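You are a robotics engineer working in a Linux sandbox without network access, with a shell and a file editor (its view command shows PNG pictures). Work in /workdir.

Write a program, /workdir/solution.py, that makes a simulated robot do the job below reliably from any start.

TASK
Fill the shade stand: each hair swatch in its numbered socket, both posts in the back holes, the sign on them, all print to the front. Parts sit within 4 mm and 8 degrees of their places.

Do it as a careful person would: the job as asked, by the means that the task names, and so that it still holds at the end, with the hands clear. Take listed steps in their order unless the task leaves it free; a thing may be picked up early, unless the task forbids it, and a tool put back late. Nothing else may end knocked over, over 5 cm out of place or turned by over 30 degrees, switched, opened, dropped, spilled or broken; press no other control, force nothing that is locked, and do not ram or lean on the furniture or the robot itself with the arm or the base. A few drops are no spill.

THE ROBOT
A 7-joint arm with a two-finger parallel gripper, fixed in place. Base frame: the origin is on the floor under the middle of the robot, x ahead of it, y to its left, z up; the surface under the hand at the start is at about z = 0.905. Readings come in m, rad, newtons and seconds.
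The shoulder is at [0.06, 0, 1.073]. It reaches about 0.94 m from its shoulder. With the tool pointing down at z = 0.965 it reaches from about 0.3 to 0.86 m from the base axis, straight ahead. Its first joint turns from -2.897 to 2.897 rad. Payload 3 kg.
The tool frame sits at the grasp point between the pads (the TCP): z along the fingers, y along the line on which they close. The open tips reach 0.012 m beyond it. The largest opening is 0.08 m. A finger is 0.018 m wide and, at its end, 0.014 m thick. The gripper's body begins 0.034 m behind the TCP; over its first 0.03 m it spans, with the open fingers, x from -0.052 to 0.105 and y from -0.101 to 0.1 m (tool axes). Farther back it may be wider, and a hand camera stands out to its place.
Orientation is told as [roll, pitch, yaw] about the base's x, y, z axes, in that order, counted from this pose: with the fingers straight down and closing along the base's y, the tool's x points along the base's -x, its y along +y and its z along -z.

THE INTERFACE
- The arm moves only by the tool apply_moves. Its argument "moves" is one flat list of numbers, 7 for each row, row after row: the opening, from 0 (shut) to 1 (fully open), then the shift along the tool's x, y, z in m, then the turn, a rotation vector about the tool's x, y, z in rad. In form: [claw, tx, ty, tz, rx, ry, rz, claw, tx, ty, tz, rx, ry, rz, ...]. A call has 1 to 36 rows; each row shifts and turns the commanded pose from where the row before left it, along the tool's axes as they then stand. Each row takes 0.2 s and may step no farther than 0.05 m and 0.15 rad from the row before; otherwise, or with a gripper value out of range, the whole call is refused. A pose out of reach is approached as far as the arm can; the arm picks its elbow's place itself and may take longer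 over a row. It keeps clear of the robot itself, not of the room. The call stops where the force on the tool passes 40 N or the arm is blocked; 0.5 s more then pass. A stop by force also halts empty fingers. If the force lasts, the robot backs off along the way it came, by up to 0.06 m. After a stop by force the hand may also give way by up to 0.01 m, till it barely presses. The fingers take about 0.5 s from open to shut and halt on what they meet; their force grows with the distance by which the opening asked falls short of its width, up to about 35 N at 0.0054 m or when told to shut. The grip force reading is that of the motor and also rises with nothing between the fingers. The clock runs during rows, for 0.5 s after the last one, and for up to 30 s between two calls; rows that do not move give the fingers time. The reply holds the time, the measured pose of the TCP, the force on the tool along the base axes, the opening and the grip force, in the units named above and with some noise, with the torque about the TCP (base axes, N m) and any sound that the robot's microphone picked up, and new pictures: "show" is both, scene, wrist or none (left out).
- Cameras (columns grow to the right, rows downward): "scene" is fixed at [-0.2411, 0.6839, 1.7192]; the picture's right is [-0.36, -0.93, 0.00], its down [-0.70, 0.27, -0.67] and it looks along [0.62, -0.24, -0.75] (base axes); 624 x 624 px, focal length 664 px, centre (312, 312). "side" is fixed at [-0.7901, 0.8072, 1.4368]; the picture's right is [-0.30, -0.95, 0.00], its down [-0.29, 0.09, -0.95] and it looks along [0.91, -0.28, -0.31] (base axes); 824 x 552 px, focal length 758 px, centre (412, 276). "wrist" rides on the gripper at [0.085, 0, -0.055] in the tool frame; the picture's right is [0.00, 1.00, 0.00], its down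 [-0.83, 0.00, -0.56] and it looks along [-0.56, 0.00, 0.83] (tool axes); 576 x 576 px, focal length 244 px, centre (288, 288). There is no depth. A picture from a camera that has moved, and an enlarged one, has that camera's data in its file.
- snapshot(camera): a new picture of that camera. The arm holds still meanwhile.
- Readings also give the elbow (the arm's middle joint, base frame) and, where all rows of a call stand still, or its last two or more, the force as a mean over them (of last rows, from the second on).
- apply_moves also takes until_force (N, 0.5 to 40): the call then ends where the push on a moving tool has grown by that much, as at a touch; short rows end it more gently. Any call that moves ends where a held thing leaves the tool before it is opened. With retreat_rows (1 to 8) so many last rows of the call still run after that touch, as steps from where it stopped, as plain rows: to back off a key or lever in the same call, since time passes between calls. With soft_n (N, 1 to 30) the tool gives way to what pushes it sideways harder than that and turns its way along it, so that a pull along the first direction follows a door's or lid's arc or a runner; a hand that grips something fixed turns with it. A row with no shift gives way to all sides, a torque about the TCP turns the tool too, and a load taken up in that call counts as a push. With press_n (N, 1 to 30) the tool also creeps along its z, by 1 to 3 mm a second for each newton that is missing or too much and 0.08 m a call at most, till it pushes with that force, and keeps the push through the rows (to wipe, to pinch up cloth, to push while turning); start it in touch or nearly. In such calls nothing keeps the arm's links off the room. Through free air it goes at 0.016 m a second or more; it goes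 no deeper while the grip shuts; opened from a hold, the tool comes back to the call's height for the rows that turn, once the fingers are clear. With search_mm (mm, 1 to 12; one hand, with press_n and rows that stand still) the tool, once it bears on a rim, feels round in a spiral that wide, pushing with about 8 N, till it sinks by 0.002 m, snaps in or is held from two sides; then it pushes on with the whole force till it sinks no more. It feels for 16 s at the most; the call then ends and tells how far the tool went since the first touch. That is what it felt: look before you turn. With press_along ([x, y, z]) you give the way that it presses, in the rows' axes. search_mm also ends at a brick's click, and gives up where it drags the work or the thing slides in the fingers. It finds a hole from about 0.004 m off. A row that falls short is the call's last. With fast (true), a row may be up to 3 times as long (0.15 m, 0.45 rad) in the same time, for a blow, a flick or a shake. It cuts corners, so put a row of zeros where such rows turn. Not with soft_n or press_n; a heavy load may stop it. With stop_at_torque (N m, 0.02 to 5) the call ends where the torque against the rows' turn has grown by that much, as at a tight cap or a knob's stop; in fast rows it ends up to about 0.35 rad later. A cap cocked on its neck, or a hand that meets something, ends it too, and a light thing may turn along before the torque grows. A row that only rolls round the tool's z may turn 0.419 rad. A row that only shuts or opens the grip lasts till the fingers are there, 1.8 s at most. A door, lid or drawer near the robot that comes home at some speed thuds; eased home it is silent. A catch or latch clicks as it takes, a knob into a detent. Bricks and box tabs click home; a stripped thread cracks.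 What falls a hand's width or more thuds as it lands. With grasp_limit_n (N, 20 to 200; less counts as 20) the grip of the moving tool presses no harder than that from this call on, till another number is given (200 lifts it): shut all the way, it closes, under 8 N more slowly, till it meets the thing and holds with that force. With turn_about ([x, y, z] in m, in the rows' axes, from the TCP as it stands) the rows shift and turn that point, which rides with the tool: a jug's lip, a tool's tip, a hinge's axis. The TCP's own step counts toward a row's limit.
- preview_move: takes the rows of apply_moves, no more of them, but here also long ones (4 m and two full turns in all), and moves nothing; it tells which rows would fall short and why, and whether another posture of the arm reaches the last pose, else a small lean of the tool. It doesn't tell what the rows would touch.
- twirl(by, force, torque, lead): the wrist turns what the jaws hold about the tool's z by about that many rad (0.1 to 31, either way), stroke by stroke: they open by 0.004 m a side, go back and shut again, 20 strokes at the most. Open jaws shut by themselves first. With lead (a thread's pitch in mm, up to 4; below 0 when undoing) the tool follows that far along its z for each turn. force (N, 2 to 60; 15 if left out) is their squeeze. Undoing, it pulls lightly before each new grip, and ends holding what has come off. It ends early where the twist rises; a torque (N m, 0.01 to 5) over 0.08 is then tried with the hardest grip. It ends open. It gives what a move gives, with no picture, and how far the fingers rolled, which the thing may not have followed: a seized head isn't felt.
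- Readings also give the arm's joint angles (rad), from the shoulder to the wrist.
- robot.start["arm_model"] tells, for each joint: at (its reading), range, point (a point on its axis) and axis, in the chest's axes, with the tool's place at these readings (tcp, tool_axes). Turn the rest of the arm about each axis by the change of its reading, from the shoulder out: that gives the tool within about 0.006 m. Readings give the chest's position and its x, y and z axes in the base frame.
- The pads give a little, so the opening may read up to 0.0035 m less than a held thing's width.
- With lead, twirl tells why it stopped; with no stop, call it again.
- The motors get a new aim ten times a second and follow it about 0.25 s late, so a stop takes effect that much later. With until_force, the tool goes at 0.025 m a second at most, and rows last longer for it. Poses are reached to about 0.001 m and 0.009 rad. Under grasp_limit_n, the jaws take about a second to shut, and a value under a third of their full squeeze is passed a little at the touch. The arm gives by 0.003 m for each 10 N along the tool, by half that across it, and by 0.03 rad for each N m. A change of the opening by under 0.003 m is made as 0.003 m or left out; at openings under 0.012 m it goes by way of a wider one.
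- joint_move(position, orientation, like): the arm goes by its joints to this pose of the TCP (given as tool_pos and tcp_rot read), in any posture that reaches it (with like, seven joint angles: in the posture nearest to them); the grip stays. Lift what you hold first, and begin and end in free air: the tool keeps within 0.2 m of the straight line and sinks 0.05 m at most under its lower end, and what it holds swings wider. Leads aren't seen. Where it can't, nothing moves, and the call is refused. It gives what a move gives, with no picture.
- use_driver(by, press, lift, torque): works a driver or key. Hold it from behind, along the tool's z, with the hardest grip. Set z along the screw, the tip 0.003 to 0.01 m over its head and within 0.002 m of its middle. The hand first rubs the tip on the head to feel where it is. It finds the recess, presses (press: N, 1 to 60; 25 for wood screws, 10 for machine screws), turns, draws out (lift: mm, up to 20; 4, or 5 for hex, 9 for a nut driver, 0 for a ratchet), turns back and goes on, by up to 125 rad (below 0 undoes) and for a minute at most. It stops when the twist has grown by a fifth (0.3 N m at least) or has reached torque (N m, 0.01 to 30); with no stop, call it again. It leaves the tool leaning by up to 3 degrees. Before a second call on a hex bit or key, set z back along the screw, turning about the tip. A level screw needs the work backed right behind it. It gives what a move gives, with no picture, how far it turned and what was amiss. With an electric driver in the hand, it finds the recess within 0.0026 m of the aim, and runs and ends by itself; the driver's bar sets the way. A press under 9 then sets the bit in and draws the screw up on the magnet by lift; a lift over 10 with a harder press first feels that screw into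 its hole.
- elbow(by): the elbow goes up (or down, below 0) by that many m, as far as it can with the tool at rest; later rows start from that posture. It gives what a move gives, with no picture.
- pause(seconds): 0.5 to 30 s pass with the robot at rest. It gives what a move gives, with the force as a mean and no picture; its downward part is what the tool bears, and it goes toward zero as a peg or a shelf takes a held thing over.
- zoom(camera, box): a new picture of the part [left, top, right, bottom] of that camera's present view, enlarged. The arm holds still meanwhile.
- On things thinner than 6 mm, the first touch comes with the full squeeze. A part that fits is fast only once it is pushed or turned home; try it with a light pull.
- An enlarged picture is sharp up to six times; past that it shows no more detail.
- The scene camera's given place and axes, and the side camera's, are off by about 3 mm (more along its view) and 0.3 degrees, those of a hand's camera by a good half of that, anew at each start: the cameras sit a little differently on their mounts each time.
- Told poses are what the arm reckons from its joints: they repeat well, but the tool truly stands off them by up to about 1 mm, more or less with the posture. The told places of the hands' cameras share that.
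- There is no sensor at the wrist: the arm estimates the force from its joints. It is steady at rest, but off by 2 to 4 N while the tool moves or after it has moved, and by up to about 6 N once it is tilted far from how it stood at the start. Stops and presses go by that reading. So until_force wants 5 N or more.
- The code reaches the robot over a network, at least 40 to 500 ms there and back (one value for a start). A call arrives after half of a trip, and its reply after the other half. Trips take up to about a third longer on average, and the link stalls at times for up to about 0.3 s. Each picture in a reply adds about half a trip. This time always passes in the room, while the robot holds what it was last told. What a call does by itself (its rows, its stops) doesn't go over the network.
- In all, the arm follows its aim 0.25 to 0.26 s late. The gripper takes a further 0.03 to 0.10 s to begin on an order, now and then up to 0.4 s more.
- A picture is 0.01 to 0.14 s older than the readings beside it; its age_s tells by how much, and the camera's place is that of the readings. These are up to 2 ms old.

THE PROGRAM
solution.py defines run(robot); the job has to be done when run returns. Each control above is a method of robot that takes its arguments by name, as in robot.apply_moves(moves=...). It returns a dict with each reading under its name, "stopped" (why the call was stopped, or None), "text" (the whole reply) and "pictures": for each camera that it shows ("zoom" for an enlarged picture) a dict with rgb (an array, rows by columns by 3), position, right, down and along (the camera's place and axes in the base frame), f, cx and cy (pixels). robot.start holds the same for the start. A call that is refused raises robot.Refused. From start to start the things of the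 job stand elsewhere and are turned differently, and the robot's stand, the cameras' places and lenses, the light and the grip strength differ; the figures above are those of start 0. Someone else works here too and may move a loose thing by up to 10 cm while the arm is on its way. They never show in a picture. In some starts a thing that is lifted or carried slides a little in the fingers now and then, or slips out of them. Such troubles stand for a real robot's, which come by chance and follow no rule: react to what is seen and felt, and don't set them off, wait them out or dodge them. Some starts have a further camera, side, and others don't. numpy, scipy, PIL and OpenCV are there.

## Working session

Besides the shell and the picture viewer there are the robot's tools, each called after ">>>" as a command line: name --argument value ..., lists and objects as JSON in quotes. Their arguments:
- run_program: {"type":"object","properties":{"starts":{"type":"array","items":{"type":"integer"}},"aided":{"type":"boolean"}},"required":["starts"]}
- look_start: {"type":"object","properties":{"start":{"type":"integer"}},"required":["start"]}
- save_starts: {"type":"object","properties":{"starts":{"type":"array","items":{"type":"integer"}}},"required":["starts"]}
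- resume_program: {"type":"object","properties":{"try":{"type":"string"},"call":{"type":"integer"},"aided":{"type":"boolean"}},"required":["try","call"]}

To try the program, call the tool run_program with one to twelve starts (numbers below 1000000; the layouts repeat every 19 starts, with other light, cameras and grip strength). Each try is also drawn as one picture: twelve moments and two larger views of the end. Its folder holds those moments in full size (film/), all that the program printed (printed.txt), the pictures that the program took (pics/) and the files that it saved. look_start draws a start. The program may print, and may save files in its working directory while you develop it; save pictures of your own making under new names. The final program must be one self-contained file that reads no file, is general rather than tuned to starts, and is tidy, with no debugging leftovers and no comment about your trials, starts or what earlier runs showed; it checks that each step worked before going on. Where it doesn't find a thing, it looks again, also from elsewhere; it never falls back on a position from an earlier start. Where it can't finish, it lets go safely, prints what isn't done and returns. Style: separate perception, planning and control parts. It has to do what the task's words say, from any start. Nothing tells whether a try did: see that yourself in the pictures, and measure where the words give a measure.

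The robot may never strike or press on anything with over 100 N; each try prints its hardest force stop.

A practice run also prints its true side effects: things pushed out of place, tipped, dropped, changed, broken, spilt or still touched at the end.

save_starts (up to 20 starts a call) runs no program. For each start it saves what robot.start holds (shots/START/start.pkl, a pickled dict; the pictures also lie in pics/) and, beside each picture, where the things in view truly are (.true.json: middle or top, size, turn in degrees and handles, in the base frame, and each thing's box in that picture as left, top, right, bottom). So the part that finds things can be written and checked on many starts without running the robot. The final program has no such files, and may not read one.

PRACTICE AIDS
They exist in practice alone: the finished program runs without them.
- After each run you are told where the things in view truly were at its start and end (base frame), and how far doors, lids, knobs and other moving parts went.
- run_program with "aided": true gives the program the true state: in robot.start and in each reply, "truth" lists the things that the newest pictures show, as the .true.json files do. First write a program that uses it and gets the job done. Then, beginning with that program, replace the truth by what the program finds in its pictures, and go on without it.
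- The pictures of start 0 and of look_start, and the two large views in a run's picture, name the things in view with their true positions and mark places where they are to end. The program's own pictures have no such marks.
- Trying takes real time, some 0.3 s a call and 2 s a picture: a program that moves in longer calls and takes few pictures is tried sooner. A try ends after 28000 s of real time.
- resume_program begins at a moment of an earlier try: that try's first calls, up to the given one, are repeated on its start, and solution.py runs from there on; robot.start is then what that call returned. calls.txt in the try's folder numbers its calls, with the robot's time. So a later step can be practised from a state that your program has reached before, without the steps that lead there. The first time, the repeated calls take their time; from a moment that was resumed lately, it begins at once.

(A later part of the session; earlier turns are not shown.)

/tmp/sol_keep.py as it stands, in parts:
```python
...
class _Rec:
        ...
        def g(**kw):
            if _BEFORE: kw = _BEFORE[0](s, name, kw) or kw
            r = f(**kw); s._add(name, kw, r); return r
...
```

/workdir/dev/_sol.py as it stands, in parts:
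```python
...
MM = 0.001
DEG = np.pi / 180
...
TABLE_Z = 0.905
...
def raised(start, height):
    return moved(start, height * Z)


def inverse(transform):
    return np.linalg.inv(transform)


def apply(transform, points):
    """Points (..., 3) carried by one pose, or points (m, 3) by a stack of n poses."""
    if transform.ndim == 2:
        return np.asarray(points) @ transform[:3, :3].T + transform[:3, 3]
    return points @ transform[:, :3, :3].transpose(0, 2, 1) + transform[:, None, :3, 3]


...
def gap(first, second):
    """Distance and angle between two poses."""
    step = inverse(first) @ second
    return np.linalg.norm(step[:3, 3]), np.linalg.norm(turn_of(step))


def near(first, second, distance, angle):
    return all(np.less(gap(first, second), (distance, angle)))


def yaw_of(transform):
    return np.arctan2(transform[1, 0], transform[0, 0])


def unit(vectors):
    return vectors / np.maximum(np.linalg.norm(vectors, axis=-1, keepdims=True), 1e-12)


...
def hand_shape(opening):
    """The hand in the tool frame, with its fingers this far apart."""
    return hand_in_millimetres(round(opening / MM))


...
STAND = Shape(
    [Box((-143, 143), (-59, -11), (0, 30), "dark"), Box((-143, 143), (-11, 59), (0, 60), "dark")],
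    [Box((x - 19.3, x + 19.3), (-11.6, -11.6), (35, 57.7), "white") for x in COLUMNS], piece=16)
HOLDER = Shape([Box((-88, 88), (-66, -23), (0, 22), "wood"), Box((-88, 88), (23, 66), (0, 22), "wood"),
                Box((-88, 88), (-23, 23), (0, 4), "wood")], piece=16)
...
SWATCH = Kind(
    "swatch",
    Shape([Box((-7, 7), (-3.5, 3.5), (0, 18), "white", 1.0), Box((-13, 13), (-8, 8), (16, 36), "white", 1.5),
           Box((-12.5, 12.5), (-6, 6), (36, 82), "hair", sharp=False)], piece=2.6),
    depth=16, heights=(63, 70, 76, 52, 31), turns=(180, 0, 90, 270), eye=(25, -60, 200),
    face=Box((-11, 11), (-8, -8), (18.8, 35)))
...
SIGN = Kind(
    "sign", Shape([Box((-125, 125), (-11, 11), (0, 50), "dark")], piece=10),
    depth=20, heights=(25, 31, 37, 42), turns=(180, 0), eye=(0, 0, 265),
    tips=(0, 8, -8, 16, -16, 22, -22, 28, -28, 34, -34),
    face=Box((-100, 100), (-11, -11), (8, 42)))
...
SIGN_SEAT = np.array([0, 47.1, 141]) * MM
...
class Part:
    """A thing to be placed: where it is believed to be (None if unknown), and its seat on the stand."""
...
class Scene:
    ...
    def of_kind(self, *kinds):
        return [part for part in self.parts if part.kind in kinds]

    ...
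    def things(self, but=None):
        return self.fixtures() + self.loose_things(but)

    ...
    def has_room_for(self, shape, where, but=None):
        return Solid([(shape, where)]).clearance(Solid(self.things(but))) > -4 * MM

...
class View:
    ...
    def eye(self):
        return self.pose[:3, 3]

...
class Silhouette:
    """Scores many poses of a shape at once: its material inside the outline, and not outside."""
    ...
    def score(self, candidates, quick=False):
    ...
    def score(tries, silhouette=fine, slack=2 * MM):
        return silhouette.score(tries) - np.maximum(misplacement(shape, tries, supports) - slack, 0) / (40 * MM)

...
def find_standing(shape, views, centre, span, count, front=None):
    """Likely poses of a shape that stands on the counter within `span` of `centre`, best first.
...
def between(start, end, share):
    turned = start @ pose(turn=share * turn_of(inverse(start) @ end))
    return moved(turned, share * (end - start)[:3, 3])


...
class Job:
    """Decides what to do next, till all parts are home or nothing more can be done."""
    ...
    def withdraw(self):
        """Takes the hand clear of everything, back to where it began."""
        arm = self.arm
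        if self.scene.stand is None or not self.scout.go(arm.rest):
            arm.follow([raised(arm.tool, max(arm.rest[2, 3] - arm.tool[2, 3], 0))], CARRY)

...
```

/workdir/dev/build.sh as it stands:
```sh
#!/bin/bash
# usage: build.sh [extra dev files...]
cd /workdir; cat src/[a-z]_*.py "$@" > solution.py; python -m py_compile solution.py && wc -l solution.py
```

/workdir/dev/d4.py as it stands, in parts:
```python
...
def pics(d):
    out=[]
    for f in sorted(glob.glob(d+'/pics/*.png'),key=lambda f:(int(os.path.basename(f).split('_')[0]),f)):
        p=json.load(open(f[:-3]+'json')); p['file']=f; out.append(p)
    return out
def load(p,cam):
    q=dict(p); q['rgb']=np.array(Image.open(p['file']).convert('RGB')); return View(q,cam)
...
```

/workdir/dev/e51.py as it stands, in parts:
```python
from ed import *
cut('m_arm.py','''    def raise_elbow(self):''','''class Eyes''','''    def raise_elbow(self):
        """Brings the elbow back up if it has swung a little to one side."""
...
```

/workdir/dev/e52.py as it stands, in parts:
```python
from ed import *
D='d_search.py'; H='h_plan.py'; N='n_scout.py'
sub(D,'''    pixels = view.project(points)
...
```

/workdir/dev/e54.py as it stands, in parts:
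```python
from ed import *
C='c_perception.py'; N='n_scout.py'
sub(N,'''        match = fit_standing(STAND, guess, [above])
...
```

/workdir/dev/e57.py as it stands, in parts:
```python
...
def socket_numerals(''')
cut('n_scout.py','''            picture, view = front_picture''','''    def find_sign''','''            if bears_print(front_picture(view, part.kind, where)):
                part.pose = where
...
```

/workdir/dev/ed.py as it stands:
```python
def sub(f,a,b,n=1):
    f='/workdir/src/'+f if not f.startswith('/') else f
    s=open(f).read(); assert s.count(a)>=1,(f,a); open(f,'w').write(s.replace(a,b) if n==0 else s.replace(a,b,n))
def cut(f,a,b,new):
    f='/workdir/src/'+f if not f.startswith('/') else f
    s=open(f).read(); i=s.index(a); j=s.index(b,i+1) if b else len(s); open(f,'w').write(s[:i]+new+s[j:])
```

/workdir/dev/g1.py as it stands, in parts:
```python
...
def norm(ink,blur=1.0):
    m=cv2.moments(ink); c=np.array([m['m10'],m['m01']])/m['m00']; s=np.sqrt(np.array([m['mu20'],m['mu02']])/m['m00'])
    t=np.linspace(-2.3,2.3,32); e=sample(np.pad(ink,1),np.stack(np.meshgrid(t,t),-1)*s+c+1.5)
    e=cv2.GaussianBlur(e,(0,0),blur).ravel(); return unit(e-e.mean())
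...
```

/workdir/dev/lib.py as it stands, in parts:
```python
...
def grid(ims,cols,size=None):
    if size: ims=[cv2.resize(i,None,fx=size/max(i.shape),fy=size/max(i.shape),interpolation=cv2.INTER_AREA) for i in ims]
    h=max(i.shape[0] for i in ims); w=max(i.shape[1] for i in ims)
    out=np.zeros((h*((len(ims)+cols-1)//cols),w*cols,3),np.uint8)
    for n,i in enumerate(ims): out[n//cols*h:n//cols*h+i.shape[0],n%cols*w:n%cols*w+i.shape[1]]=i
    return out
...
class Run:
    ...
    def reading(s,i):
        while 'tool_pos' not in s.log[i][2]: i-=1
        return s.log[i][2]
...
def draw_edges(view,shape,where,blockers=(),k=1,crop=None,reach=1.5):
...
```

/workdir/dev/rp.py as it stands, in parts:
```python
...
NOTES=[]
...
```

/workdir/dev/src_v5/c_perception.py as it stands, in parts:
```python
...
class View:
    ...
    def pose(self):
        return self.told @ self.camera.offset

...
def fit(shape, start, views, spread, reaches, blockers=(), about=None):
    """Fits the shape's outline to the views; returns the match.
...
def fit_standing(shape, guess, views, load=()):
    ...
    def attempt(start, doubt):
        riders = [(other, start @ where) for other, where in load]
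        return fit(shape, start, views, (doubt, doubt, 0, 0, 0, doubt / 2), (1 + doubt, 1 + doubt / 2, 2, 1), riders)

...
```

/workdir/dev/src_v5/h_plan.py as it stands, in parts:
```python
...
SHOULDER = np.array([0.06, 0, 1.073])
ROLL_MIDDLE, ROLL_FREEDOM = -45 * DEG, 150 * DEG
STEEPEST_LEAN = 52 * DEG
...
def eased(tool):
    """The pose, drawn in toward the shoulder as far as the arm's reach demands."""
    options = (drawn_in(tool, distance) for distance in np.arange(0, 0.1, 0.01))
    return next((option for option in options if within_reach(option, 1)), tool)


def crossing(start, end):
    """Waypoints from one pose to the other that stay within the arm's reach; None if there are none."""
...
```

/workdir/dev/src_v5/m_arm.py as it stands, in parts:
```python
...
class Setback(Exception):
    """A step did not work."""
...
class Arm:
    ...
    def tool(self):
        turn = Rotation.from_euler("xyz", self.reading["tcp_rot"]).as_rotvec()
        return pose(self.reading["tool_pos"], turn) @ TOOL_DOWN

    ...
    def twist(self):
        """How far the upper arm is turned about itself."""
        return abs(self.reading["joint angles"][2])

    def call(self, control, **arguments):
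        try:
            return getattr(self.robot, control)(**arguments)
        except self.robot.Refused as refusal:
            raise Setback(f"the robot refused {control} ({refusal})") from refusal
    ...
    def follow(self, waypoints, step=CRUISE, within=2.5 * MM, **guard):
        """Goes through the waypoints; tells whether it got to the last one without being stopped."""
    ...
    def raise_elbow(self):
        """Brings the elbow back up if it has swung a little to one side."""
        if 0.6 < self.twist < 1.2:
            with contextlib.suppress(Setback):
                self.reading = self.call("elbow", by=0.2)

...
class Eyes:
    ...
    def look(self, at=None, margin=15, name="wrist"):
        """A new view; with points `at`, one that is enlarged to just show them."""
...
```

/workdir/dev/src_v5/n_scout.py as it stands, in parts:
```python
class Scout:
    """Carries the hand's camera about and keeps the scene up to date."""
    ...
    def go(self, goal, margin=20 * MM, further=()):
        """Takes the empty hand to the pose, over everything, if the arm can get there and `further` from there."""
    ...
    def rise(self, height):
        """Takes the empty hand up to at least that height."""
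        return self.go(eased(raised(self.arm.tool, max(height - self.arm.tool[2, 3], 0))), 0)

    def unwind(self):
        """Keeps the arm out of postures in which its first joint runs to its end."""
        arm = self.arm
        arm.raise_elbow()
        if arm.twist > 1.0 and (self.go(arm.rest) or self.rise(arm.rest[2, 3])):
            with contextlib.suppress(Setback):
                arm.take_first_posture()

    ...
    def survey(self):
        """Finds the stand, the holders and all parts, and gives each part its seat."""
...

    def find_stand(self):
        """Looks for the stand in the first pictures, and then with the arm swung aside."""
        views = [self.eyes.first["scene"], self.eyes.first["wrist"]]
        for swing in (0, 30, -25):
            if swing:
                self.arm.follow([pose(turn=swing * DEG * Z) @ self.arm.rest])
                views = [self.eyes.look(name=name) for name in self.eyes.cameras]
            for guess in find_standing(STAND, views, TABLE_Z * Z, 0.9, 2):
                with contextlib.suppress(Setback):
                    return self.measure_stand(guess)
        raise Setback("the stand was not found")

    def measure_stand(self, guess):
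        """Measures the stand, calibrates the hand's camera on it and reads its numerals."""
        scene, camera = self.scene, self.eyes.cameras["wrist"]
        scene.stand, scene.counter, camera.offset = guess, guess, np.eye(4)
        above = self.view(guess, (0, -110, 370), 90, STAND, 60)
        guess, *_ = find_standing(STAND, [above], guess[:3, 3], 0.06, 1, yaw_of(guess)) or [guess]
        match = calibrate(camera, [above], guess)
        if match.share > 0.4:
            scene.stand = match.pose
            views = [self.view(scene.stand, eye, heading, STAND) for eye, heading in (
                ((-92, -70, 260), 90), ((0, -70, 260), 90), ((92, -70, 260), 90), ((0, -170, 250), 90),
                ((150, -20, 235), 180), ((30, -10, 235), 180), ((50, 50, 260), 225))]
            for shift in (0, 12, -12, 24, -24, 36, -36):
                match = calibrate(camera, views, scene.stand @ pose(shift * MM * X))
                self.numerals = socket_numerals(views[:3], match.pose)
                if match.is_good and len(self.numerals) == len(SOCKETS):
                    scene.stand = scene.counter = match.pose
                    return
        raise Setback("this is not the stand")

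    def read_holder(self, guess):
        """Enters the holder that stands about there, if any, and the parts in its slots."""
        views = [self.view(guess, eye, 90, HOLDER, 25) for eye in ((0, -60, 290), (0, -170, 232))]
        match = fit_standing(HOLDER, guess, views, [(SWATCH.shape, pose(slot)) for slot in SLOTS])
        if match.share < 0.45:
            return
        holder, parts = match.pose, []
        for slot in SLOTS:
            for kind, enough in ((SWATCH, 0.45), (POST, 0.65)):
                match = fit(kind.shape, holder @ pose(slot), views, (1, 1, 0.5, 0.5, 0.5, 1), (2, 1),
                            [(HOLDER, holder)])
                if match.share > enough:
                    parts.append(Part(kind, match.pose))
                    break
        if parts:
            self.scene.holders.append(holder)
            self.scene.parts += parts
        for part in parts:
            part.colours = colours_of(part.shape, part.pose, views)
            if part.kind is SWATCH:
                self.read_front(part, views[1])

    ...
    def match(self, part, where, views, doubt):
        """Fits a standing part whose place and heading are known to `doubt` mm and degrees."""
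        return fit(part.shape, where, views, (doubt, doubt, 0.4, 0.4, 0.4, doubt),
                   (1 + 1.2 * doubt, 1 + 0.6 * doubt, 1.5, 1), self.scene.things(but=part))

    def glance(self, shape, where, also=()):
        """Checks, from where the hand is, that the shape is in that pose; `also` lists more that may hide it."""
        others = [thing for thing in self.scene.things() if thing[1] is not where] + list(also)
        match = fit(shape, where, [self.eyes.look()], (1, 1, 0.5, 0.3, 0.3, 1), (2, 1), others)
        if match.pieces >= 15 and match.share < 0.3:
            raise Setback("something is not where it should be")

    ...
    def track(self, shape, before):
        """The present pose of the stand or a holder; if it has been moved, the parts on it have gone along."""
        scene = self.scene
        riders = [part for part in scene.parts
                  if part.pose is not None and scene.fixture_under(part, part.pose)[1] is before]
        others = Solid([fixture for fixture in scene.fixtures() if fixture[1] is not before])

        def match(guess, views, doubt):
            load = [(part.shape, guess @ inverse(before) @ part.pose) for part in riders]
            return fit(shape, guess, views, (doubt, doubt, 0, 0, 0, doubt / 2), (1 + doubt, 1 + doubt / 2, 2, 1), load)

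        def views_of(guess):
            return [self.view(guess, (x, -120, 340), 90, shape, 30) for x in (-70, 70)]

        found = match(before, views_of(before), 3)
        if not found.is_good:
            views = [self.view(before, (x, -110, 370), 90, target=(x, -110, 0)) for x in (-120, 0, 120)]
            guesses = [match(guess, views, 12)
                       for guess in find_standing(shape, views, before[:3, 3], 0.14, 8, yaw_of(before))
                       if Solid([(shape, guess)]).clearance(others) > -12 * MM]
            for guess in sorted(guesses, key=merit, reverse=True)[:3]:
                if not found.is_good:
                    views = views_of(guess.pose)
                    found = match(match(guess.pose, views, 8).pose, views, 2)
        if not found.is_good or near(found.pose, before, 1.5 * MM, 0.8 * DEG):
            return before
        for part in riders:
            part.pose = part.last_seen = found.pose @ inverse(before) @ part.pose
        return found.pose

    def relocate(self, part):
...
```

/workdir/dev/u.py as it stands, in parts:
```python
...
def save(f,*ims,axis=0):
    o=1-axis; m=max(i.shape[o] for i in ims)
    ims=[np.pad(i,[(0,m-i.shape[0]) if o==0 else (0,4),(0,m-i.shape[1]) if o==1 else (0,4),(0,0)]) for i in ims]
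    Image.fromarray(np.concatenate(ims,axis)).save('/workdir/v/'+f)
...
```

```bash
cd /workdir/dev; cat > e30.py <<'E'
from ed import *
sub('m_arm.py','''        return abs(self.reading["joint angles"][2])
''','''        return abs(self.reading["joint angles"][2])

    @property
    def is_wound_up(self):
        return self.twist > 1.0 or abs(self.reading["joint angles"][0]) > 2.3
''')
sub('n_scout.py','''        arm = self.arm
        arm.raise_elbow()
        if arm.twist > 1.0 and (self.go(arm.rest) or self.rise(arm.rest[2, 3])):
''','''        arm, height = self.arm, self.arm.rest[2, 3]
        arm.raise_elbow()
        if arm.is_wound_up and (self.go(arm.rest) or arm.tool[2, 3] > height or self.rise(height)):
''')
cut('n_scout.py','    def find_stand(self):','    def measure_stand','''    def swing(self, angle):
        """Takes the hand to its first pose, turned about the base's axis; for use before the scene is known."""
        goal = pose(turn=angle * Z) @ self.arm.rest
        above = eased(raised(self.arm.tool, max(goal[2, 3] - self.arm.tool[2, 3], 0)))
        self.arm.follow(crossing(above, goal) or [above])

    def find_stand(self):
        """Looks for the stand with all cameras, adding views from one side and the other till it is found."""
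        views = list(self.eyes.first.values())
        for angle in (20, -20, 50):
            self.swing(angle * DEG)
            views += [self.eyes.look(name=name) for name in self.eyes.cameras]
            guesses = [guess for guess in find_standing(STAND, views, TABLE_Z * Z, 0.85, 8)
                       if WORKING_RING[0] < np.linalg.norm(guess[:2, 3]) < WORKING_RING[1]]
            for guess in guesses[:2]:
                with contextlib.suppress(Setback):
                    return self.measure_stand(guess)
        raise Setback("the stand was not found")

''')
sub('h_plan.py','''ROLL_MIDDLE, ROLL''','''WORKING_RING = 0.35, 0.85  # distances from the base's axis at which the arm can work on the counter
ROLL_MIDDLE, ROLL''')
sub('c_perception.py','(doubt, doubt, 0, 0, 0, doubt / 2), (1 + doubt, 1 + doubt / 2, 2, 1), riders)','(doubt, doubt, 1, 0, 0, doubt / 2), (1 + doubt, 1 + doubt / 2, 2, 1), riders)')
sub('n_scout.py','''        return fit(part.shape, where, views, (doubt, doubt, 0.4, 0.4, 0.4, doubt),
''','''        return fit(part.shape, where, views, (doubt, doubt, min(doubt, 1.2), 0.4, 0.4, doubt),
''')
sub('n_scout.py','[self.eyes.look()], (1, 1, 0.5, 0.3, 0.3, 1)','[self.eyes.look()], (1, 1, 1, 0.3, 0.3, 1)')
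sub('n_scout.py','''            return fit(shape, guess, views, (doubt, doubt, 0, 0, 0, doubt / 2), (1 + doubt, 1 + doubt / 2, 2, 1), load)
''','''            return fit(shape, guess, views, (doubt, doubt, 1, 0, 0, doubt / 2), (1 + doubt, 1 + doubt / 2, 2, 1), load)
''')
sub('n_scout.py','''        if not found.is_good or near(found.pose, before, 1.5 * MM, 0.8 * DEG):
            return before
        for part in riders:
            part.pose = part.last_seen = found.pose @ inverse(before) @ part.pose
        return found.pose
''','''        after = raised(found.pose, (before - found.pose)[2, 3])
        if not found.is_good or near(after, before, 1.5 * MM, 0.8 * DEG):
            return before
        for part in riders:
            part.pose = part.last_seen = after @ inverse(before) @ part.pose
        return after
''')
sub('n_scout.py','''        if match.share < 0.45:
            return
        holder''','''        if match.share < 0.35:
            return
        holder''')
E
python e30.py
cat > h8.py <<'E'
"""survey + final sign check on saved pictures"""
from rp import *
from multiprocessing import Pool
def old_find(self):
    for guess in find_standing(STAND,[self.eyes.first['scene'],self.eyes.first['wrist']],TABLE_Z*Z,0.9,1): return self.measure_stand(guess)
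Scout.find_stand=old_find
def one(d):
    job,r,err=survey(d); sc=job.scene; N=list(NOTES); f=lambda m:f'{m.share:.2f}/{m.weakest:.2f}'; cam=job.scout.eyes.cameras['wrist']
    out=os.path.basename(d)+f' {err or ""} '+' '.join(f"h{f(n[2][1])} z{(n[2][1].pose[2,3]-sc.stand[2,3])/MM:+.1f}" for n in N if n[0]=='fit_standing')
    sl=[n[2] for n in N if n[:2]==('fit','read_holder')]
    for k,th in (('swatch',.45),('post',.65)):
        v=[m.share for kk,m in sl if kk==k]; out+=f" {k} {sum(x>th for x in v)} {min([x for x in v if x>th],default=0):.2f} no {max([x for x in v if x<=th],default=0):.2f}"
    ms=[n[2][1] for n in N if n[:2]==('fit','match')]
    if len(ms)>7: out+=f" sign {f(ms[7])} z{(ms[7].pose[2,3]-sc.stand[2,3])/MM:+.1f}"
    P=pics(d); sign=Part(SIGN,sc.stand@pose(SIGN_SEAT)); sign.seat=SIGN_SEAT
    sc.parts=[p for p in sc.parts if p.kind is not SIGN and p.seat is not None]
    for p in sc.parts: p.pose=sc.stand@pose(p.seat)
    want=apply(sign.pose,np.array(SIGN.eye)*MM); c=[p for p in P[30:] if 'zoom' in p['file'] and np.linalg.norm((p['position']-want)[:2])<0.04 and abs(p['position'][2]-want[2])<0.04]
    if c:
        v=load(c[-1],cam); v.hand=(hand_shape(0.04),v.told@inverse(job.scout.eyes.mount)); m=job.scout.match(sign,sign.pose,[v],2.5)
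        D=inverse(sign.pose@pose(SIGN.shape.centre))@m.pose@pose(SIGN.shape.centre); out+=f" end {f(m)} {(D[:3,3]/MM).round(1)}"
    return out
if __name__=='__main__':
    D=[d for a in sys.argv[1:] for d in sorted(glob.glob('/workdir/runs/'+a)) if 'start33' not in d]
    with Pool(2) as p:
        for o in p.imap(one,D): print(o,flush=True)
E
OMP_NUM_THREADS=1 OPENBLAS_NUM_THREADS=1 timeout 560 python h8.py '023_*' '022_*'
```

```text
023_start31  h0.93/0.89 z+0.7 h0.89/0.76 z+0.7 swatch 12 0.90 no 0.03 post 2 1.00 no 0.24 sign 0.65/0.59 z-0.2 end 1.00/1.00 [ 0.2 -0.3 -0.8]
023_start32  h0.96/0.94 z+0.6 h0.93/0.89 z+0.5 swatch 12 0.88 no 0.06 post 2 0.96 no 0.31 sign 0.69/0.63 z-0.5 end 1.00/1.00 [ 0.3  0.  -0.8]
023_start34  h0.93/0.89 z+0.5 h0.80/0.41 z+1.1 swatch 12 0.88 no 0.03 post 2 0.96 no 0.22 sign 0.67/0.61 z-0.4 end 1.00/1.00 [-0.4 -0.2 -0.8]
023_start35  h0.74/0.46 z+1.8 h0.87/0.74 z+1.0 swatch 12 0.50 no 0.03 post 2 0.96 no 0.27 sign 0.72/0.67 z-0.0 end 0.91/0.89 [-1.2 -0.4 -0.5]
023_start36  h0.96/0.94 z+0.3 h0.93/0.88 z+0.5 swatch 12 0.89 no 0.07 post 2 0.94 no 0.30 sign 0.72/0.68 z-0.7 end 1.00/1.00 [ 0.4  1.3 -0.7]
023_start37  h0.77/0.44 z+1.3 h0.96/0.94 z+0.5 swatch 12 0.86 no 0.03 post 2 0.92 no 0.33 sign 0.65/0.59 z-0.5 end 1.00/1.00 [ 0.1 -0.2 -0.8]
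023_start38  h0.84/0.58 z+0.8 h0.80/0.57 z+1.0 swatch 12 0.90 no 0.06 post 2 0.96 no 0.31 sign 0.69/0.63 z-0.2 end 1.00/1.00 [-0.8  0.  -0.6]
023_start39  h0.76/0.45 z+1.8 h0.72/0.49 z+1.7 swatch 12 0.84 no 0.09 post 2 0.94 no 0.37 sign 0.65/0.59 z+0.9 end 1.00/1.00 [ 1.5 -0.8 -0.6]
023_start45  h0.95/0.88 z+0.3 h0.89/0.79 z+0.4 swatch 12 0.89 no 0.03 post 2 0.96 no 0.27 sign 0.67/0.61 z-0.3 end 0.91/0.87 [ 0.2  0.6 -0.7]
022_start21  h0.96/0.94 z+0.2 h0.94/0.90 z+0.3 swatch 12 0.88 no 0.06 post 2 0.94 no 0.40 sign 0.70/0.65 z-0.0 end 1.00/1.00 [ 0.1 -0.2 -0.7]
022_start22  h0.82/0.49 z+1.1 h0.94/0.90 z+0.8 swatch 12 0.93 no 0.00 post 2 0.98 no 0.20 sign 0.67/0.61 z-0.2 end 1.00/1.00 [-0.1  1.  -0.8]
022_start23  h0.96/0.94 z+0.3 h0.82/0.53 z+0.8 swatch 12 0.88 no 0.09 post 2 0.98 no 0.29 sign 0.67/0.61 z-0.0 end 1.00/1.00 [ 0.2  0.3 -0.8]
022_start24  h0.96/0.94 z+1.0 h0.96/0.94 z+0.7 swatch 12 0.91 no 0.03 post 2 0.92 no 0.24 sign 0.65/0.59 z-0.7 end 1.00/1.00 [-0.   0.3 -0.9]
022_start25  h0.94/0.90 z+0.4 h0.80/0.51 z+1.1 swatch 12 0.91 no 0.03 post 2 0.96 no 0.24 sign 0.65/0.59 z-0.7 end 0.97/0.97 [ 0.6  0.4 -0.9]
022_start26  h0.80/0.41 z+1.2 h0.91/0.84 z+1.0 swatch 12 0.84 no 0.03 post 2 0.98 no 0.29 sign 0.67/0.61 z-0.2 end 0.96/0.93 [-0.   0.3 -0.8]
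022_start27  h0.96/0.94 z+0.4 h0.94/0.90 z+0.5 swatch 12 0.88 no 0.07 post 2 0.98 no 0.22 sign 0.65/0.59 z-0.5 end 1.00/1.00 [ 0.2  0.6 -0.8]
022_start28  h0.93/0.89 z+0.5 h0.67/0.47 z+0.4 swatch 12 0.82 no 0.10 post 2 0.98 no 0.31 sign 0.67/0.61 z-0.1 end 0.92/0.87 [ 0.8  0.4 -0.7]
022_start29  h0.72/0.36 z+1.5 h0.90/0.66 z+0.8 swatch 12 0.84 no 0.03 post 2 0.91 no 0.29 sign 0.30/0.30 z-0.0 end 1.00/1.00 [ 0.9  0.3 -0.7]
022_start30  h0.94/0.88 z+0.8 h0.96/0.94 z+0.4 swatch 12 0.84 no 0.03 post 2 0.94 no 0.37 sign 0.65/0.59 z-0.4 end 1.00/1.00 [ 0.   0.6 -0.8]
```

```bash
cd /workdir/dev; cat > h9.py <<'E'
from h8 import *
ims=[]
def prep(name):
  d='/workdir/runs/'+name
  job,r,err=survey(d); sc=job.scene; cam=job.scout.eyes.cameras['wrist']
  P=pics(d); P=[p for p in P if not os.path.basename(p['file']).startswith('000')]
  def V(i):
    v=load(P[i],cam); v.hand=(hand_shape(0.08),v.told@inverse(job.scout.eyes.mount)); return v
  return job,sc,V,r
job,sc,V,r=prep('022_start29'); g=[n[2][1] for n in NOTES if n[:2]==('fit','match')]; print(r.n,[f'{m.share:.2f}/{m.weakest:.2f}/{m.pieces}' for m in g])
s=sc.of_kind(SIGN)[0]
ims+=[draw_edges(V(i),SIGN.shape,s.pose,sc.things(but=s)) for i in (15,16,17)]
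job,sc,V,r=prep('023_start35'); g=[n[2][1] for n in NOTES if n[:2]==('fit','read_holder')]
for m in g[6:8]:
  for i in (11,12):
    mm=fit(SWATCH.shape,m.pose,[V(i)],(1,1,.5,.5,.5,1),(2,1),[(HOLDER,sc.holders[0])]); print(i,(mm.pose-m.pose)[:3,3]/MM,mm[1:])
ims+=[draw_edges(V(i),SWATCH.shape,g[6].pose,[(HOLDER,sc.holders[0])],4,80) for i in (11,12)]
save('a.png',grid(ims,3,576))
E
python h9.py
```

```text
33 ['0.00/0.00/0', '0.00/0.00/0', '0.00/0.00/0', '0.00/0.00/0', '0.20/0.20/4', '0.30/0.20/8', '0.50/0.50/8', '0.30/0.30/5', '0.10/0.10/2', '0.20/0.20/5', '0.30/0.30/8', '0.40/0.40/8', '0.40/0.27/10', '0.17/0.12/12', '0.27/0.15/15', '0.10/0.10/2', '0.51/0.13/43', '0.51/0.13/45', '0.51/0.13/47', '0.51/0.13/49', '0.51/0.13/51', '0.54/0.16/52', '0.56/0.16/54', '0.57/0.13/51', '0.50/0.36/42', '0.51/0.38/39', '0.62/0.44/37', '0.64/0.46/36', '0.64/0.46/36', '0.39/0.06/31', '0.38/0.06/29', '0.00/0.00/0', '0.31/0.32/16', '0.40/0.40/15', '0.35/0.27/17', '0.38/0.29/16', '0.38/0.16/13', '0.55/0.56/11', '0.55/0.56/11', '0.00/0.00/0', '0.00/0.00/0', '0.00/0.00/0', '0.00/0.00/0', '0.00/0.00/0', '0.00/0.00/0', '0.00/0.00/0', '0.00/0.00/0', '0.42/0.07/38']Traceback (most recent call last):
  File "/workdir/dev/h9.py", line 11, in <module>
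    s=sc.of_kind(SIGN)[0]
      ~~~~~~~~~~~~~~~~^^^
IndexError: list index out of range
```

View /workdir/v/a.png

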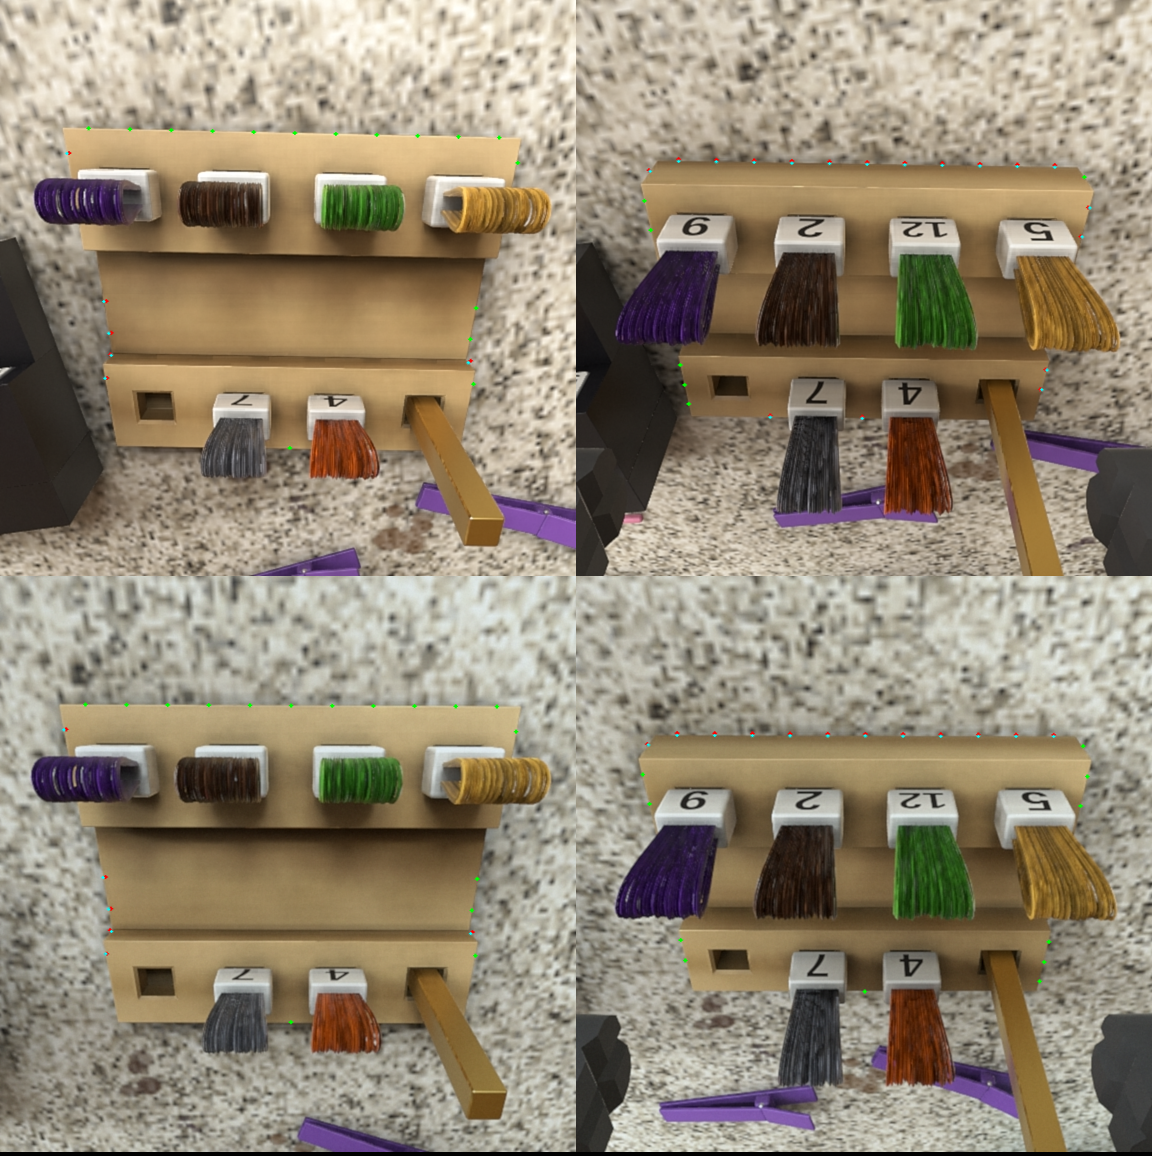

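```bash
cd /workdir/dev; cat > h9.py <<'E'
from h8 import *
ims=[]
def prep(name):
  d='/workdir/runs/'+name
  job,r,err=survey(d); sc=job.scene; cam=job.scout.eyes.cameras['wrist']
  P=pics(d); P=[p for p in P if not os.path.basename(p['file']).startswith('000')]
  def V(i):
    v=load(P[i],cam); v.hand=(hand_shape(0.08),v.told@inverse(job.scout.eyes.mount)); return v
  return job,sc,V,r
job,sc,V,r=prep('022_start29')
ims+=[u8(V(i)) for i in range(11,21)]
W=[V(i) for i in (8,9,10)]
for g in find_standing(SIGN.shape,W,sc.stand[:3,3],0.6,4,yaw_of(sc.stand)): print((inverse(sc.stand)@g)[:3,3]/MM,yaw_of(g)/DEG,sc.has_room_for(SIGN.shape,g),Silhouette(SIGN.shape,W,20*MM,5*MM).score(g[None]))
job,sc,V,r=prep('023_start35'); g=[n[2][1] for n in NOTES if n[:2]==('fit','read_holder')]
for m in g[6:8]:
  for i in (11,12):
    mm=fit(SWATCH.shape,m.pose,[V(i)],(1,1,.5,.5,.5,1),(2,1),[(HOLDER,sc.holders[0])]); print(i,(mm.pose-m.pose)[:3,3]/MM,mm[1:])
ims+=[draw_edges(V(i),SWATCH.shape,g[6].pose,[(HOLDER,sc.holders[0])],4,80) for i in (11,12)]
save('a.png',grid(ims,4,380))
E
python h9.py
```

```text
[   7.73  -117.125    0.   ] -35.25797901324157 True [0.56]
[  37.098 -111.733    0.   ] -35.39809943948128 True [0.502]
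[ -40.767 -124.966    0.   ] -35.8903772625839 True [0.481]
[-14.072 -29.25    0.   ] -45.027353260292564 False [0.437]
11 [-0.069 -0.2   -0.055] (1.0, np.float64(0.9999999999999999), 21)
12 [-0.614  0.691  0.036] (0.9090909090909091, np.float64(0.8784520076149739), 22)
11 [ 0.065 -0.034  0.027] (1.0, np.float64(1.0), 21)
12 [-0.735  0.633  0.054] (0.8260869565217391, np.float64(0.8086128439283257), 23)
```

View /workdir/v/a.png

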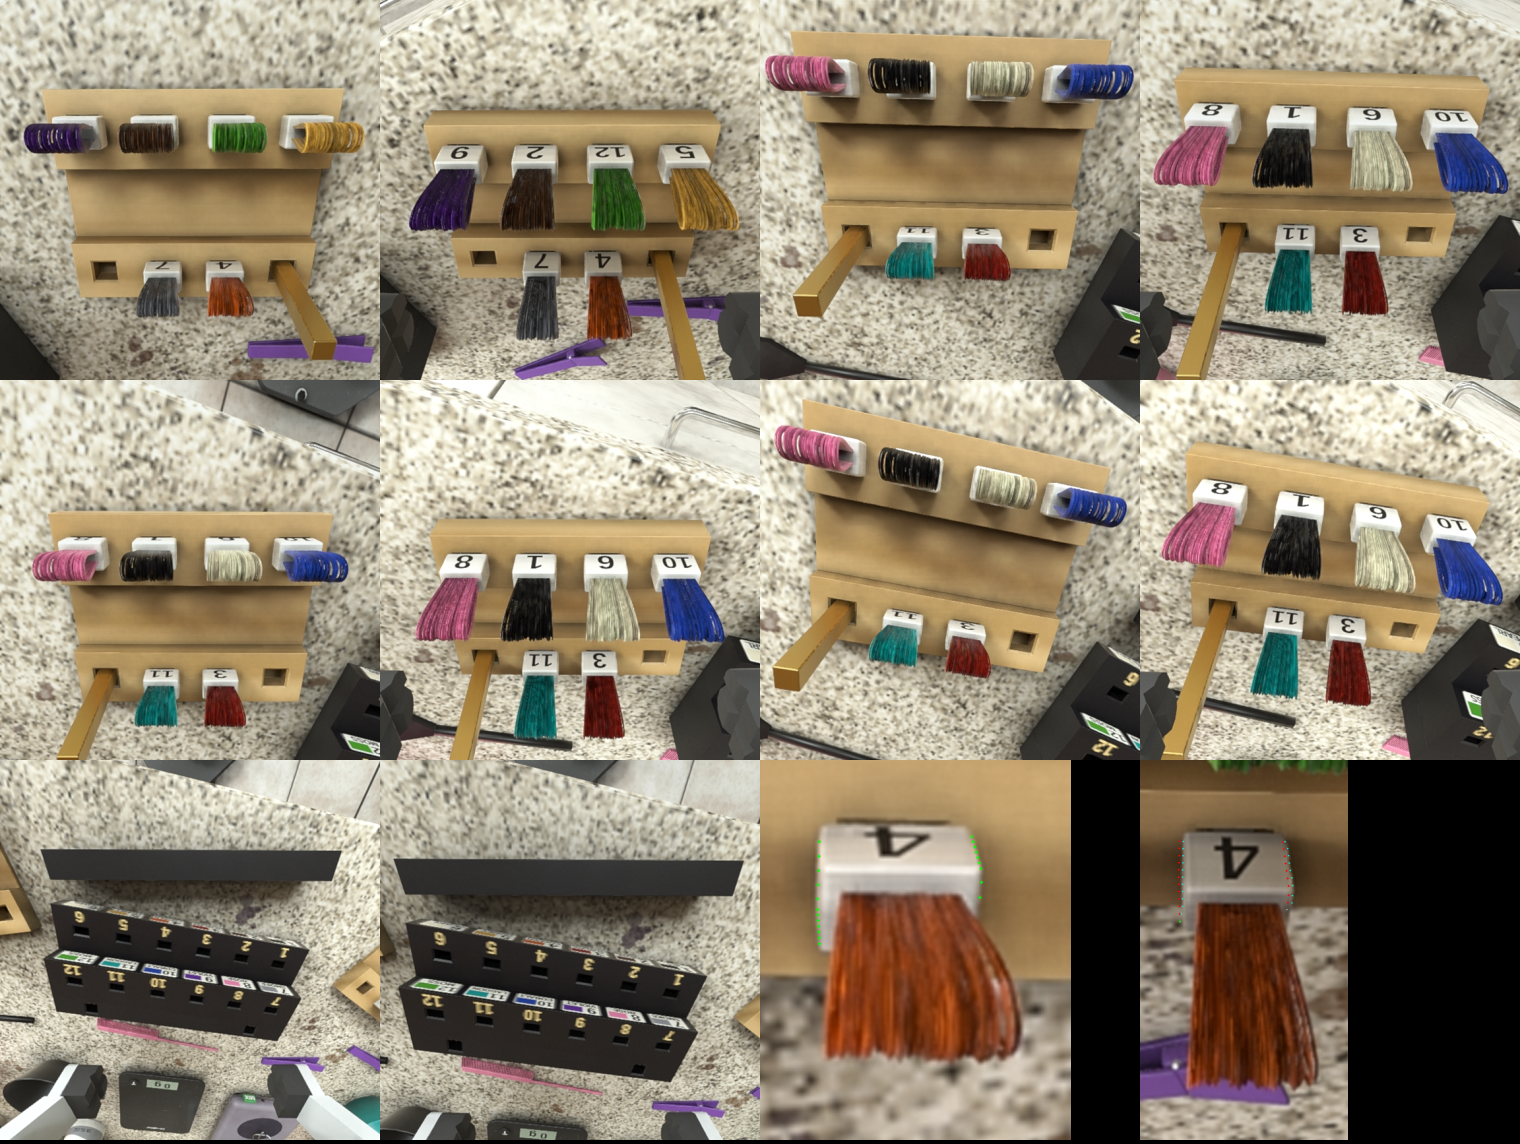

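```bash
cd /workdir/dev; cat > e31.py <<'E'
from ed import *
sub('n_scout.py','''                match = fit(kind.shape, holder @ pose(slot), views, (1, 1, 0.5, 0.5, 0.5, 1), (2, 1),
                            [(HOLDER, holder)])
                if match.share > enough:
                    parts.append(Part(kind, match.pose))
                    break
''','''                matches = [fit(kind.shape, holder @ pose(slot), [view], (1, 1, 0.5, 0.5, 0.5, 1), (2, 1),
                               [(HOLDER, holder)]) for view in views]
                if np.mean([match.share for match in matches]) > enough:
                    parts.append(Part(kind, between(matches[0].pose, matches[1].pose, 0.5)))
                    break
''')
sub('/workdir/dev/h8.py',"v=[m.share for kk,m in sl if kk==k];","v=np.reshape([m.share for kk,m in sl if kk==k],(-1,2)).mean(1);")
sub('/workdir/dev/h8.py',"    P=pics(d); sign=","""    sw=sc.of_kind(SWATCH); B=np.array(job.scout.numerals)
    if len(sw)==12 and not err:
        Lk=unit(np.array([np.mean(p.prints,0) for p in sw])-B.mean(0))@unit(B-B.mean(0)).T
        out+=f" like {np.diag(Lk).min():.2f} mg {(np.diag(Lk)-(Lk-9*np.eye(12)).max(1)).min():.2f} "+str(''.join(str(int((inverse(sc.stand)@p.pose)[0,3]>0)) for p in sw)=='101001010110')
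    P=pics(d); sign=""")
E
python e31.py; OMP_NUM_THREADS=1 OPENBLAS_NUM_THREADS=1 timeout 570 python h8.py '023_*' '022_*' '019_*' | sed -E 's/ z[-+][0-9.]+//g; s/ end.*//'
```

```text
023_start31  h0.93/0.89 h0.89/0.76 swatch 12 0.93 no 0.03 post 2 0.98 no 0.27 sign 0.65/0.59 like 0.60 mg 0.13 True
023_start32  h0.96/0.94 h0.93/0.89 swatch 12 0.88 no 0.07 post 2 0.95 no 0.29 sign 0.69/0.63 like 0.62 mg 0.11 True
023_start34  h0.93/0.89 h0.80/0.41 swatch 12 0.89 no 0.03 post 2 0.98 no 0.29 sign 0.67/0.61 like 0.62 mg 0.13 True
023_start35  h0.74/0.46 h0.87/0.74 swatch 12 0.93 no 0.03 post 2 0.96 no 0.33 sign 0.72/0.67 like 0.63 mg 0.15 True
023_start36  h0.96/0.94 h0.93/0.88 swatch 12 0.93 no 0.07 post 2 0.98 no 0.30 sign 0.72/0.68 like 0.60 mg 0.17 True
023_start37  h0.77/0.44 h0.96/0.94 swatch 12 0.84 no 0.03 post 2 0.96 no 0.32 sign 0.65/0.59 like 0.66 mg 0.16 True
023_start38  h0.84/0.58 h0.80/0.57 swatch 12 0.91 no 0.07 post 2 0.96 no 0.38 sign 0.69/0.63 like 0.69 mg 0.18 True
023_start39  h0.76/0.45 h0.72/0.49 swatch 12 0.84 no 0.10 post 2 0.96 no 0.33 sign 0.65/0.59 like 0.62 mg 0.14 True
023_start45  h0.95/0.88 h0.89/0.79 swatch 12 0.91 no 0.03 post 2 0.98 no 0.35 sign 0.67/0.61 like 0.67 mg 0.18 True
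022_start21  h0.96/0.94 h0.94/0.90 swatch 12 0.91 no 0.07 post 2 0.98 no 0.42 sign 0.70/0.65 like 0.71 mg 0.18 True
022_start22  h0.82/0.49 h0.94/0.90 swatch 12 0.93 no 0.00 post 2 0.98 no 0.21 sign 0.67/0.61 like 0.52 mg 0.10 True
022_start23  h0.96/0.94 h0.82/0.53 swatch 12 0.89 no 0.10 post 2 0.98 no 0.32 sign 0.67/0.61 like 0.74 mg 0.18 True
022_start24  h0.96/0.94 h0.96/0.94 swatch 12 0.89 no 0.03 post 2 0.96 no 0.23 sign 0.65/0.59 like 0.53 mg 0.11 True
022_start25  h0.94/0.90 h0.80/0.51 swatch 12 0.93 no 0.03 post 2 1.00 no 0.24 sign 0.65/0.59 like 0.56 mg 0.12 True
022_start26  h0.80/0.41 h0.91/0.84 swatch 12 0.89 no 0.03 post 2 0.98 no 0.29 sign 0.67/0.61 like 0.68 mg 0.16 True
022_start27  h0.96/0.94 h0.94/0.90 swatch 12 0.85 no 0.07 post 2 0.98 no 0.23 sign 0.65/0.59 like 0.57 mg 0.13 True
022_start28  h0.93/0.89 h0.67/0.47 swatch 12 0.84 no 0.10 post 2 0.96 no 0.30 sign 0.67/0.61 like 0.64 mg 0.14 True
022_start29  h0.72/0.36 h0.90/0.66 swatch 12 0.89 no 0.03 post 2 0.89 no 0.26 sign 0.30/0.30 like 0.61 mg 0.14 True
022_start30  h0.94/0.88 h0.96/0.94 swatch 12 0.83 no 0.03 post 2 0.96 no 0.35 sign 0.65/0.59 like 0.67 mg 0.15 True
019_start19  h0.95/0.94 h0.96/0.94 swatch 12 0.81 no 0.07 post 2 0.98 no 0.36 sign 0.67/0.61 like 0.69 mg 0.14 True
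019_start20  h0.82/0.52 h0.93/0.88 swatch 12 0.93 no 0.07 post 2 0.96 no 0.29 sign 0.67/0.61 like 0.67 mg 0.16 True
```

```bash
cd /workdir/dev; cat > survey_only.py <<'E'


# ---- survey only, no side camera, a false first guess ----
_fs = find_standing; _once = [True]
def find_standing(shape, views, centre, span, count, front=None):
    out = _fs(shape, views, centre, span, count, front)
    if shape is STAND and span > 0.5:
        print('guesses', [(g[:2, 3].round(2).tolist(), round(yaw_of(g) / DEG), round(float(Silhouette(STAND, views, 20 * MM, 5 * MM).score(g[None])[0]), 2)) for g in out[:1] + [g for g in out if gap(g, out[0])[0] > 0.15][:1]])
        if _once and _once.pop():
            out = [pose((-0.021, 0.396, 0.905), -177 * DEG * Z), pose((0.6, 0.057, 0.905), 127 * DEG * Z)]
    return out
def _job_run(self):
    e = self.scout.eyes; e.cameras.pop('side', None); e.first.pop('side', None)
    try: self.scout.survey()
    except Setback as s: print('stopped', s)
    print(self.scene.stand[:3, 3].round(4), [p.name[-2:] for p in self.scene.parts], self.arm.reading['joint angles'])
    self.withdraw()
Job.run = _job_run
E
./build.sh dev/hook.py dev/survey_only.py
```

```text
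2105 solution.py
```

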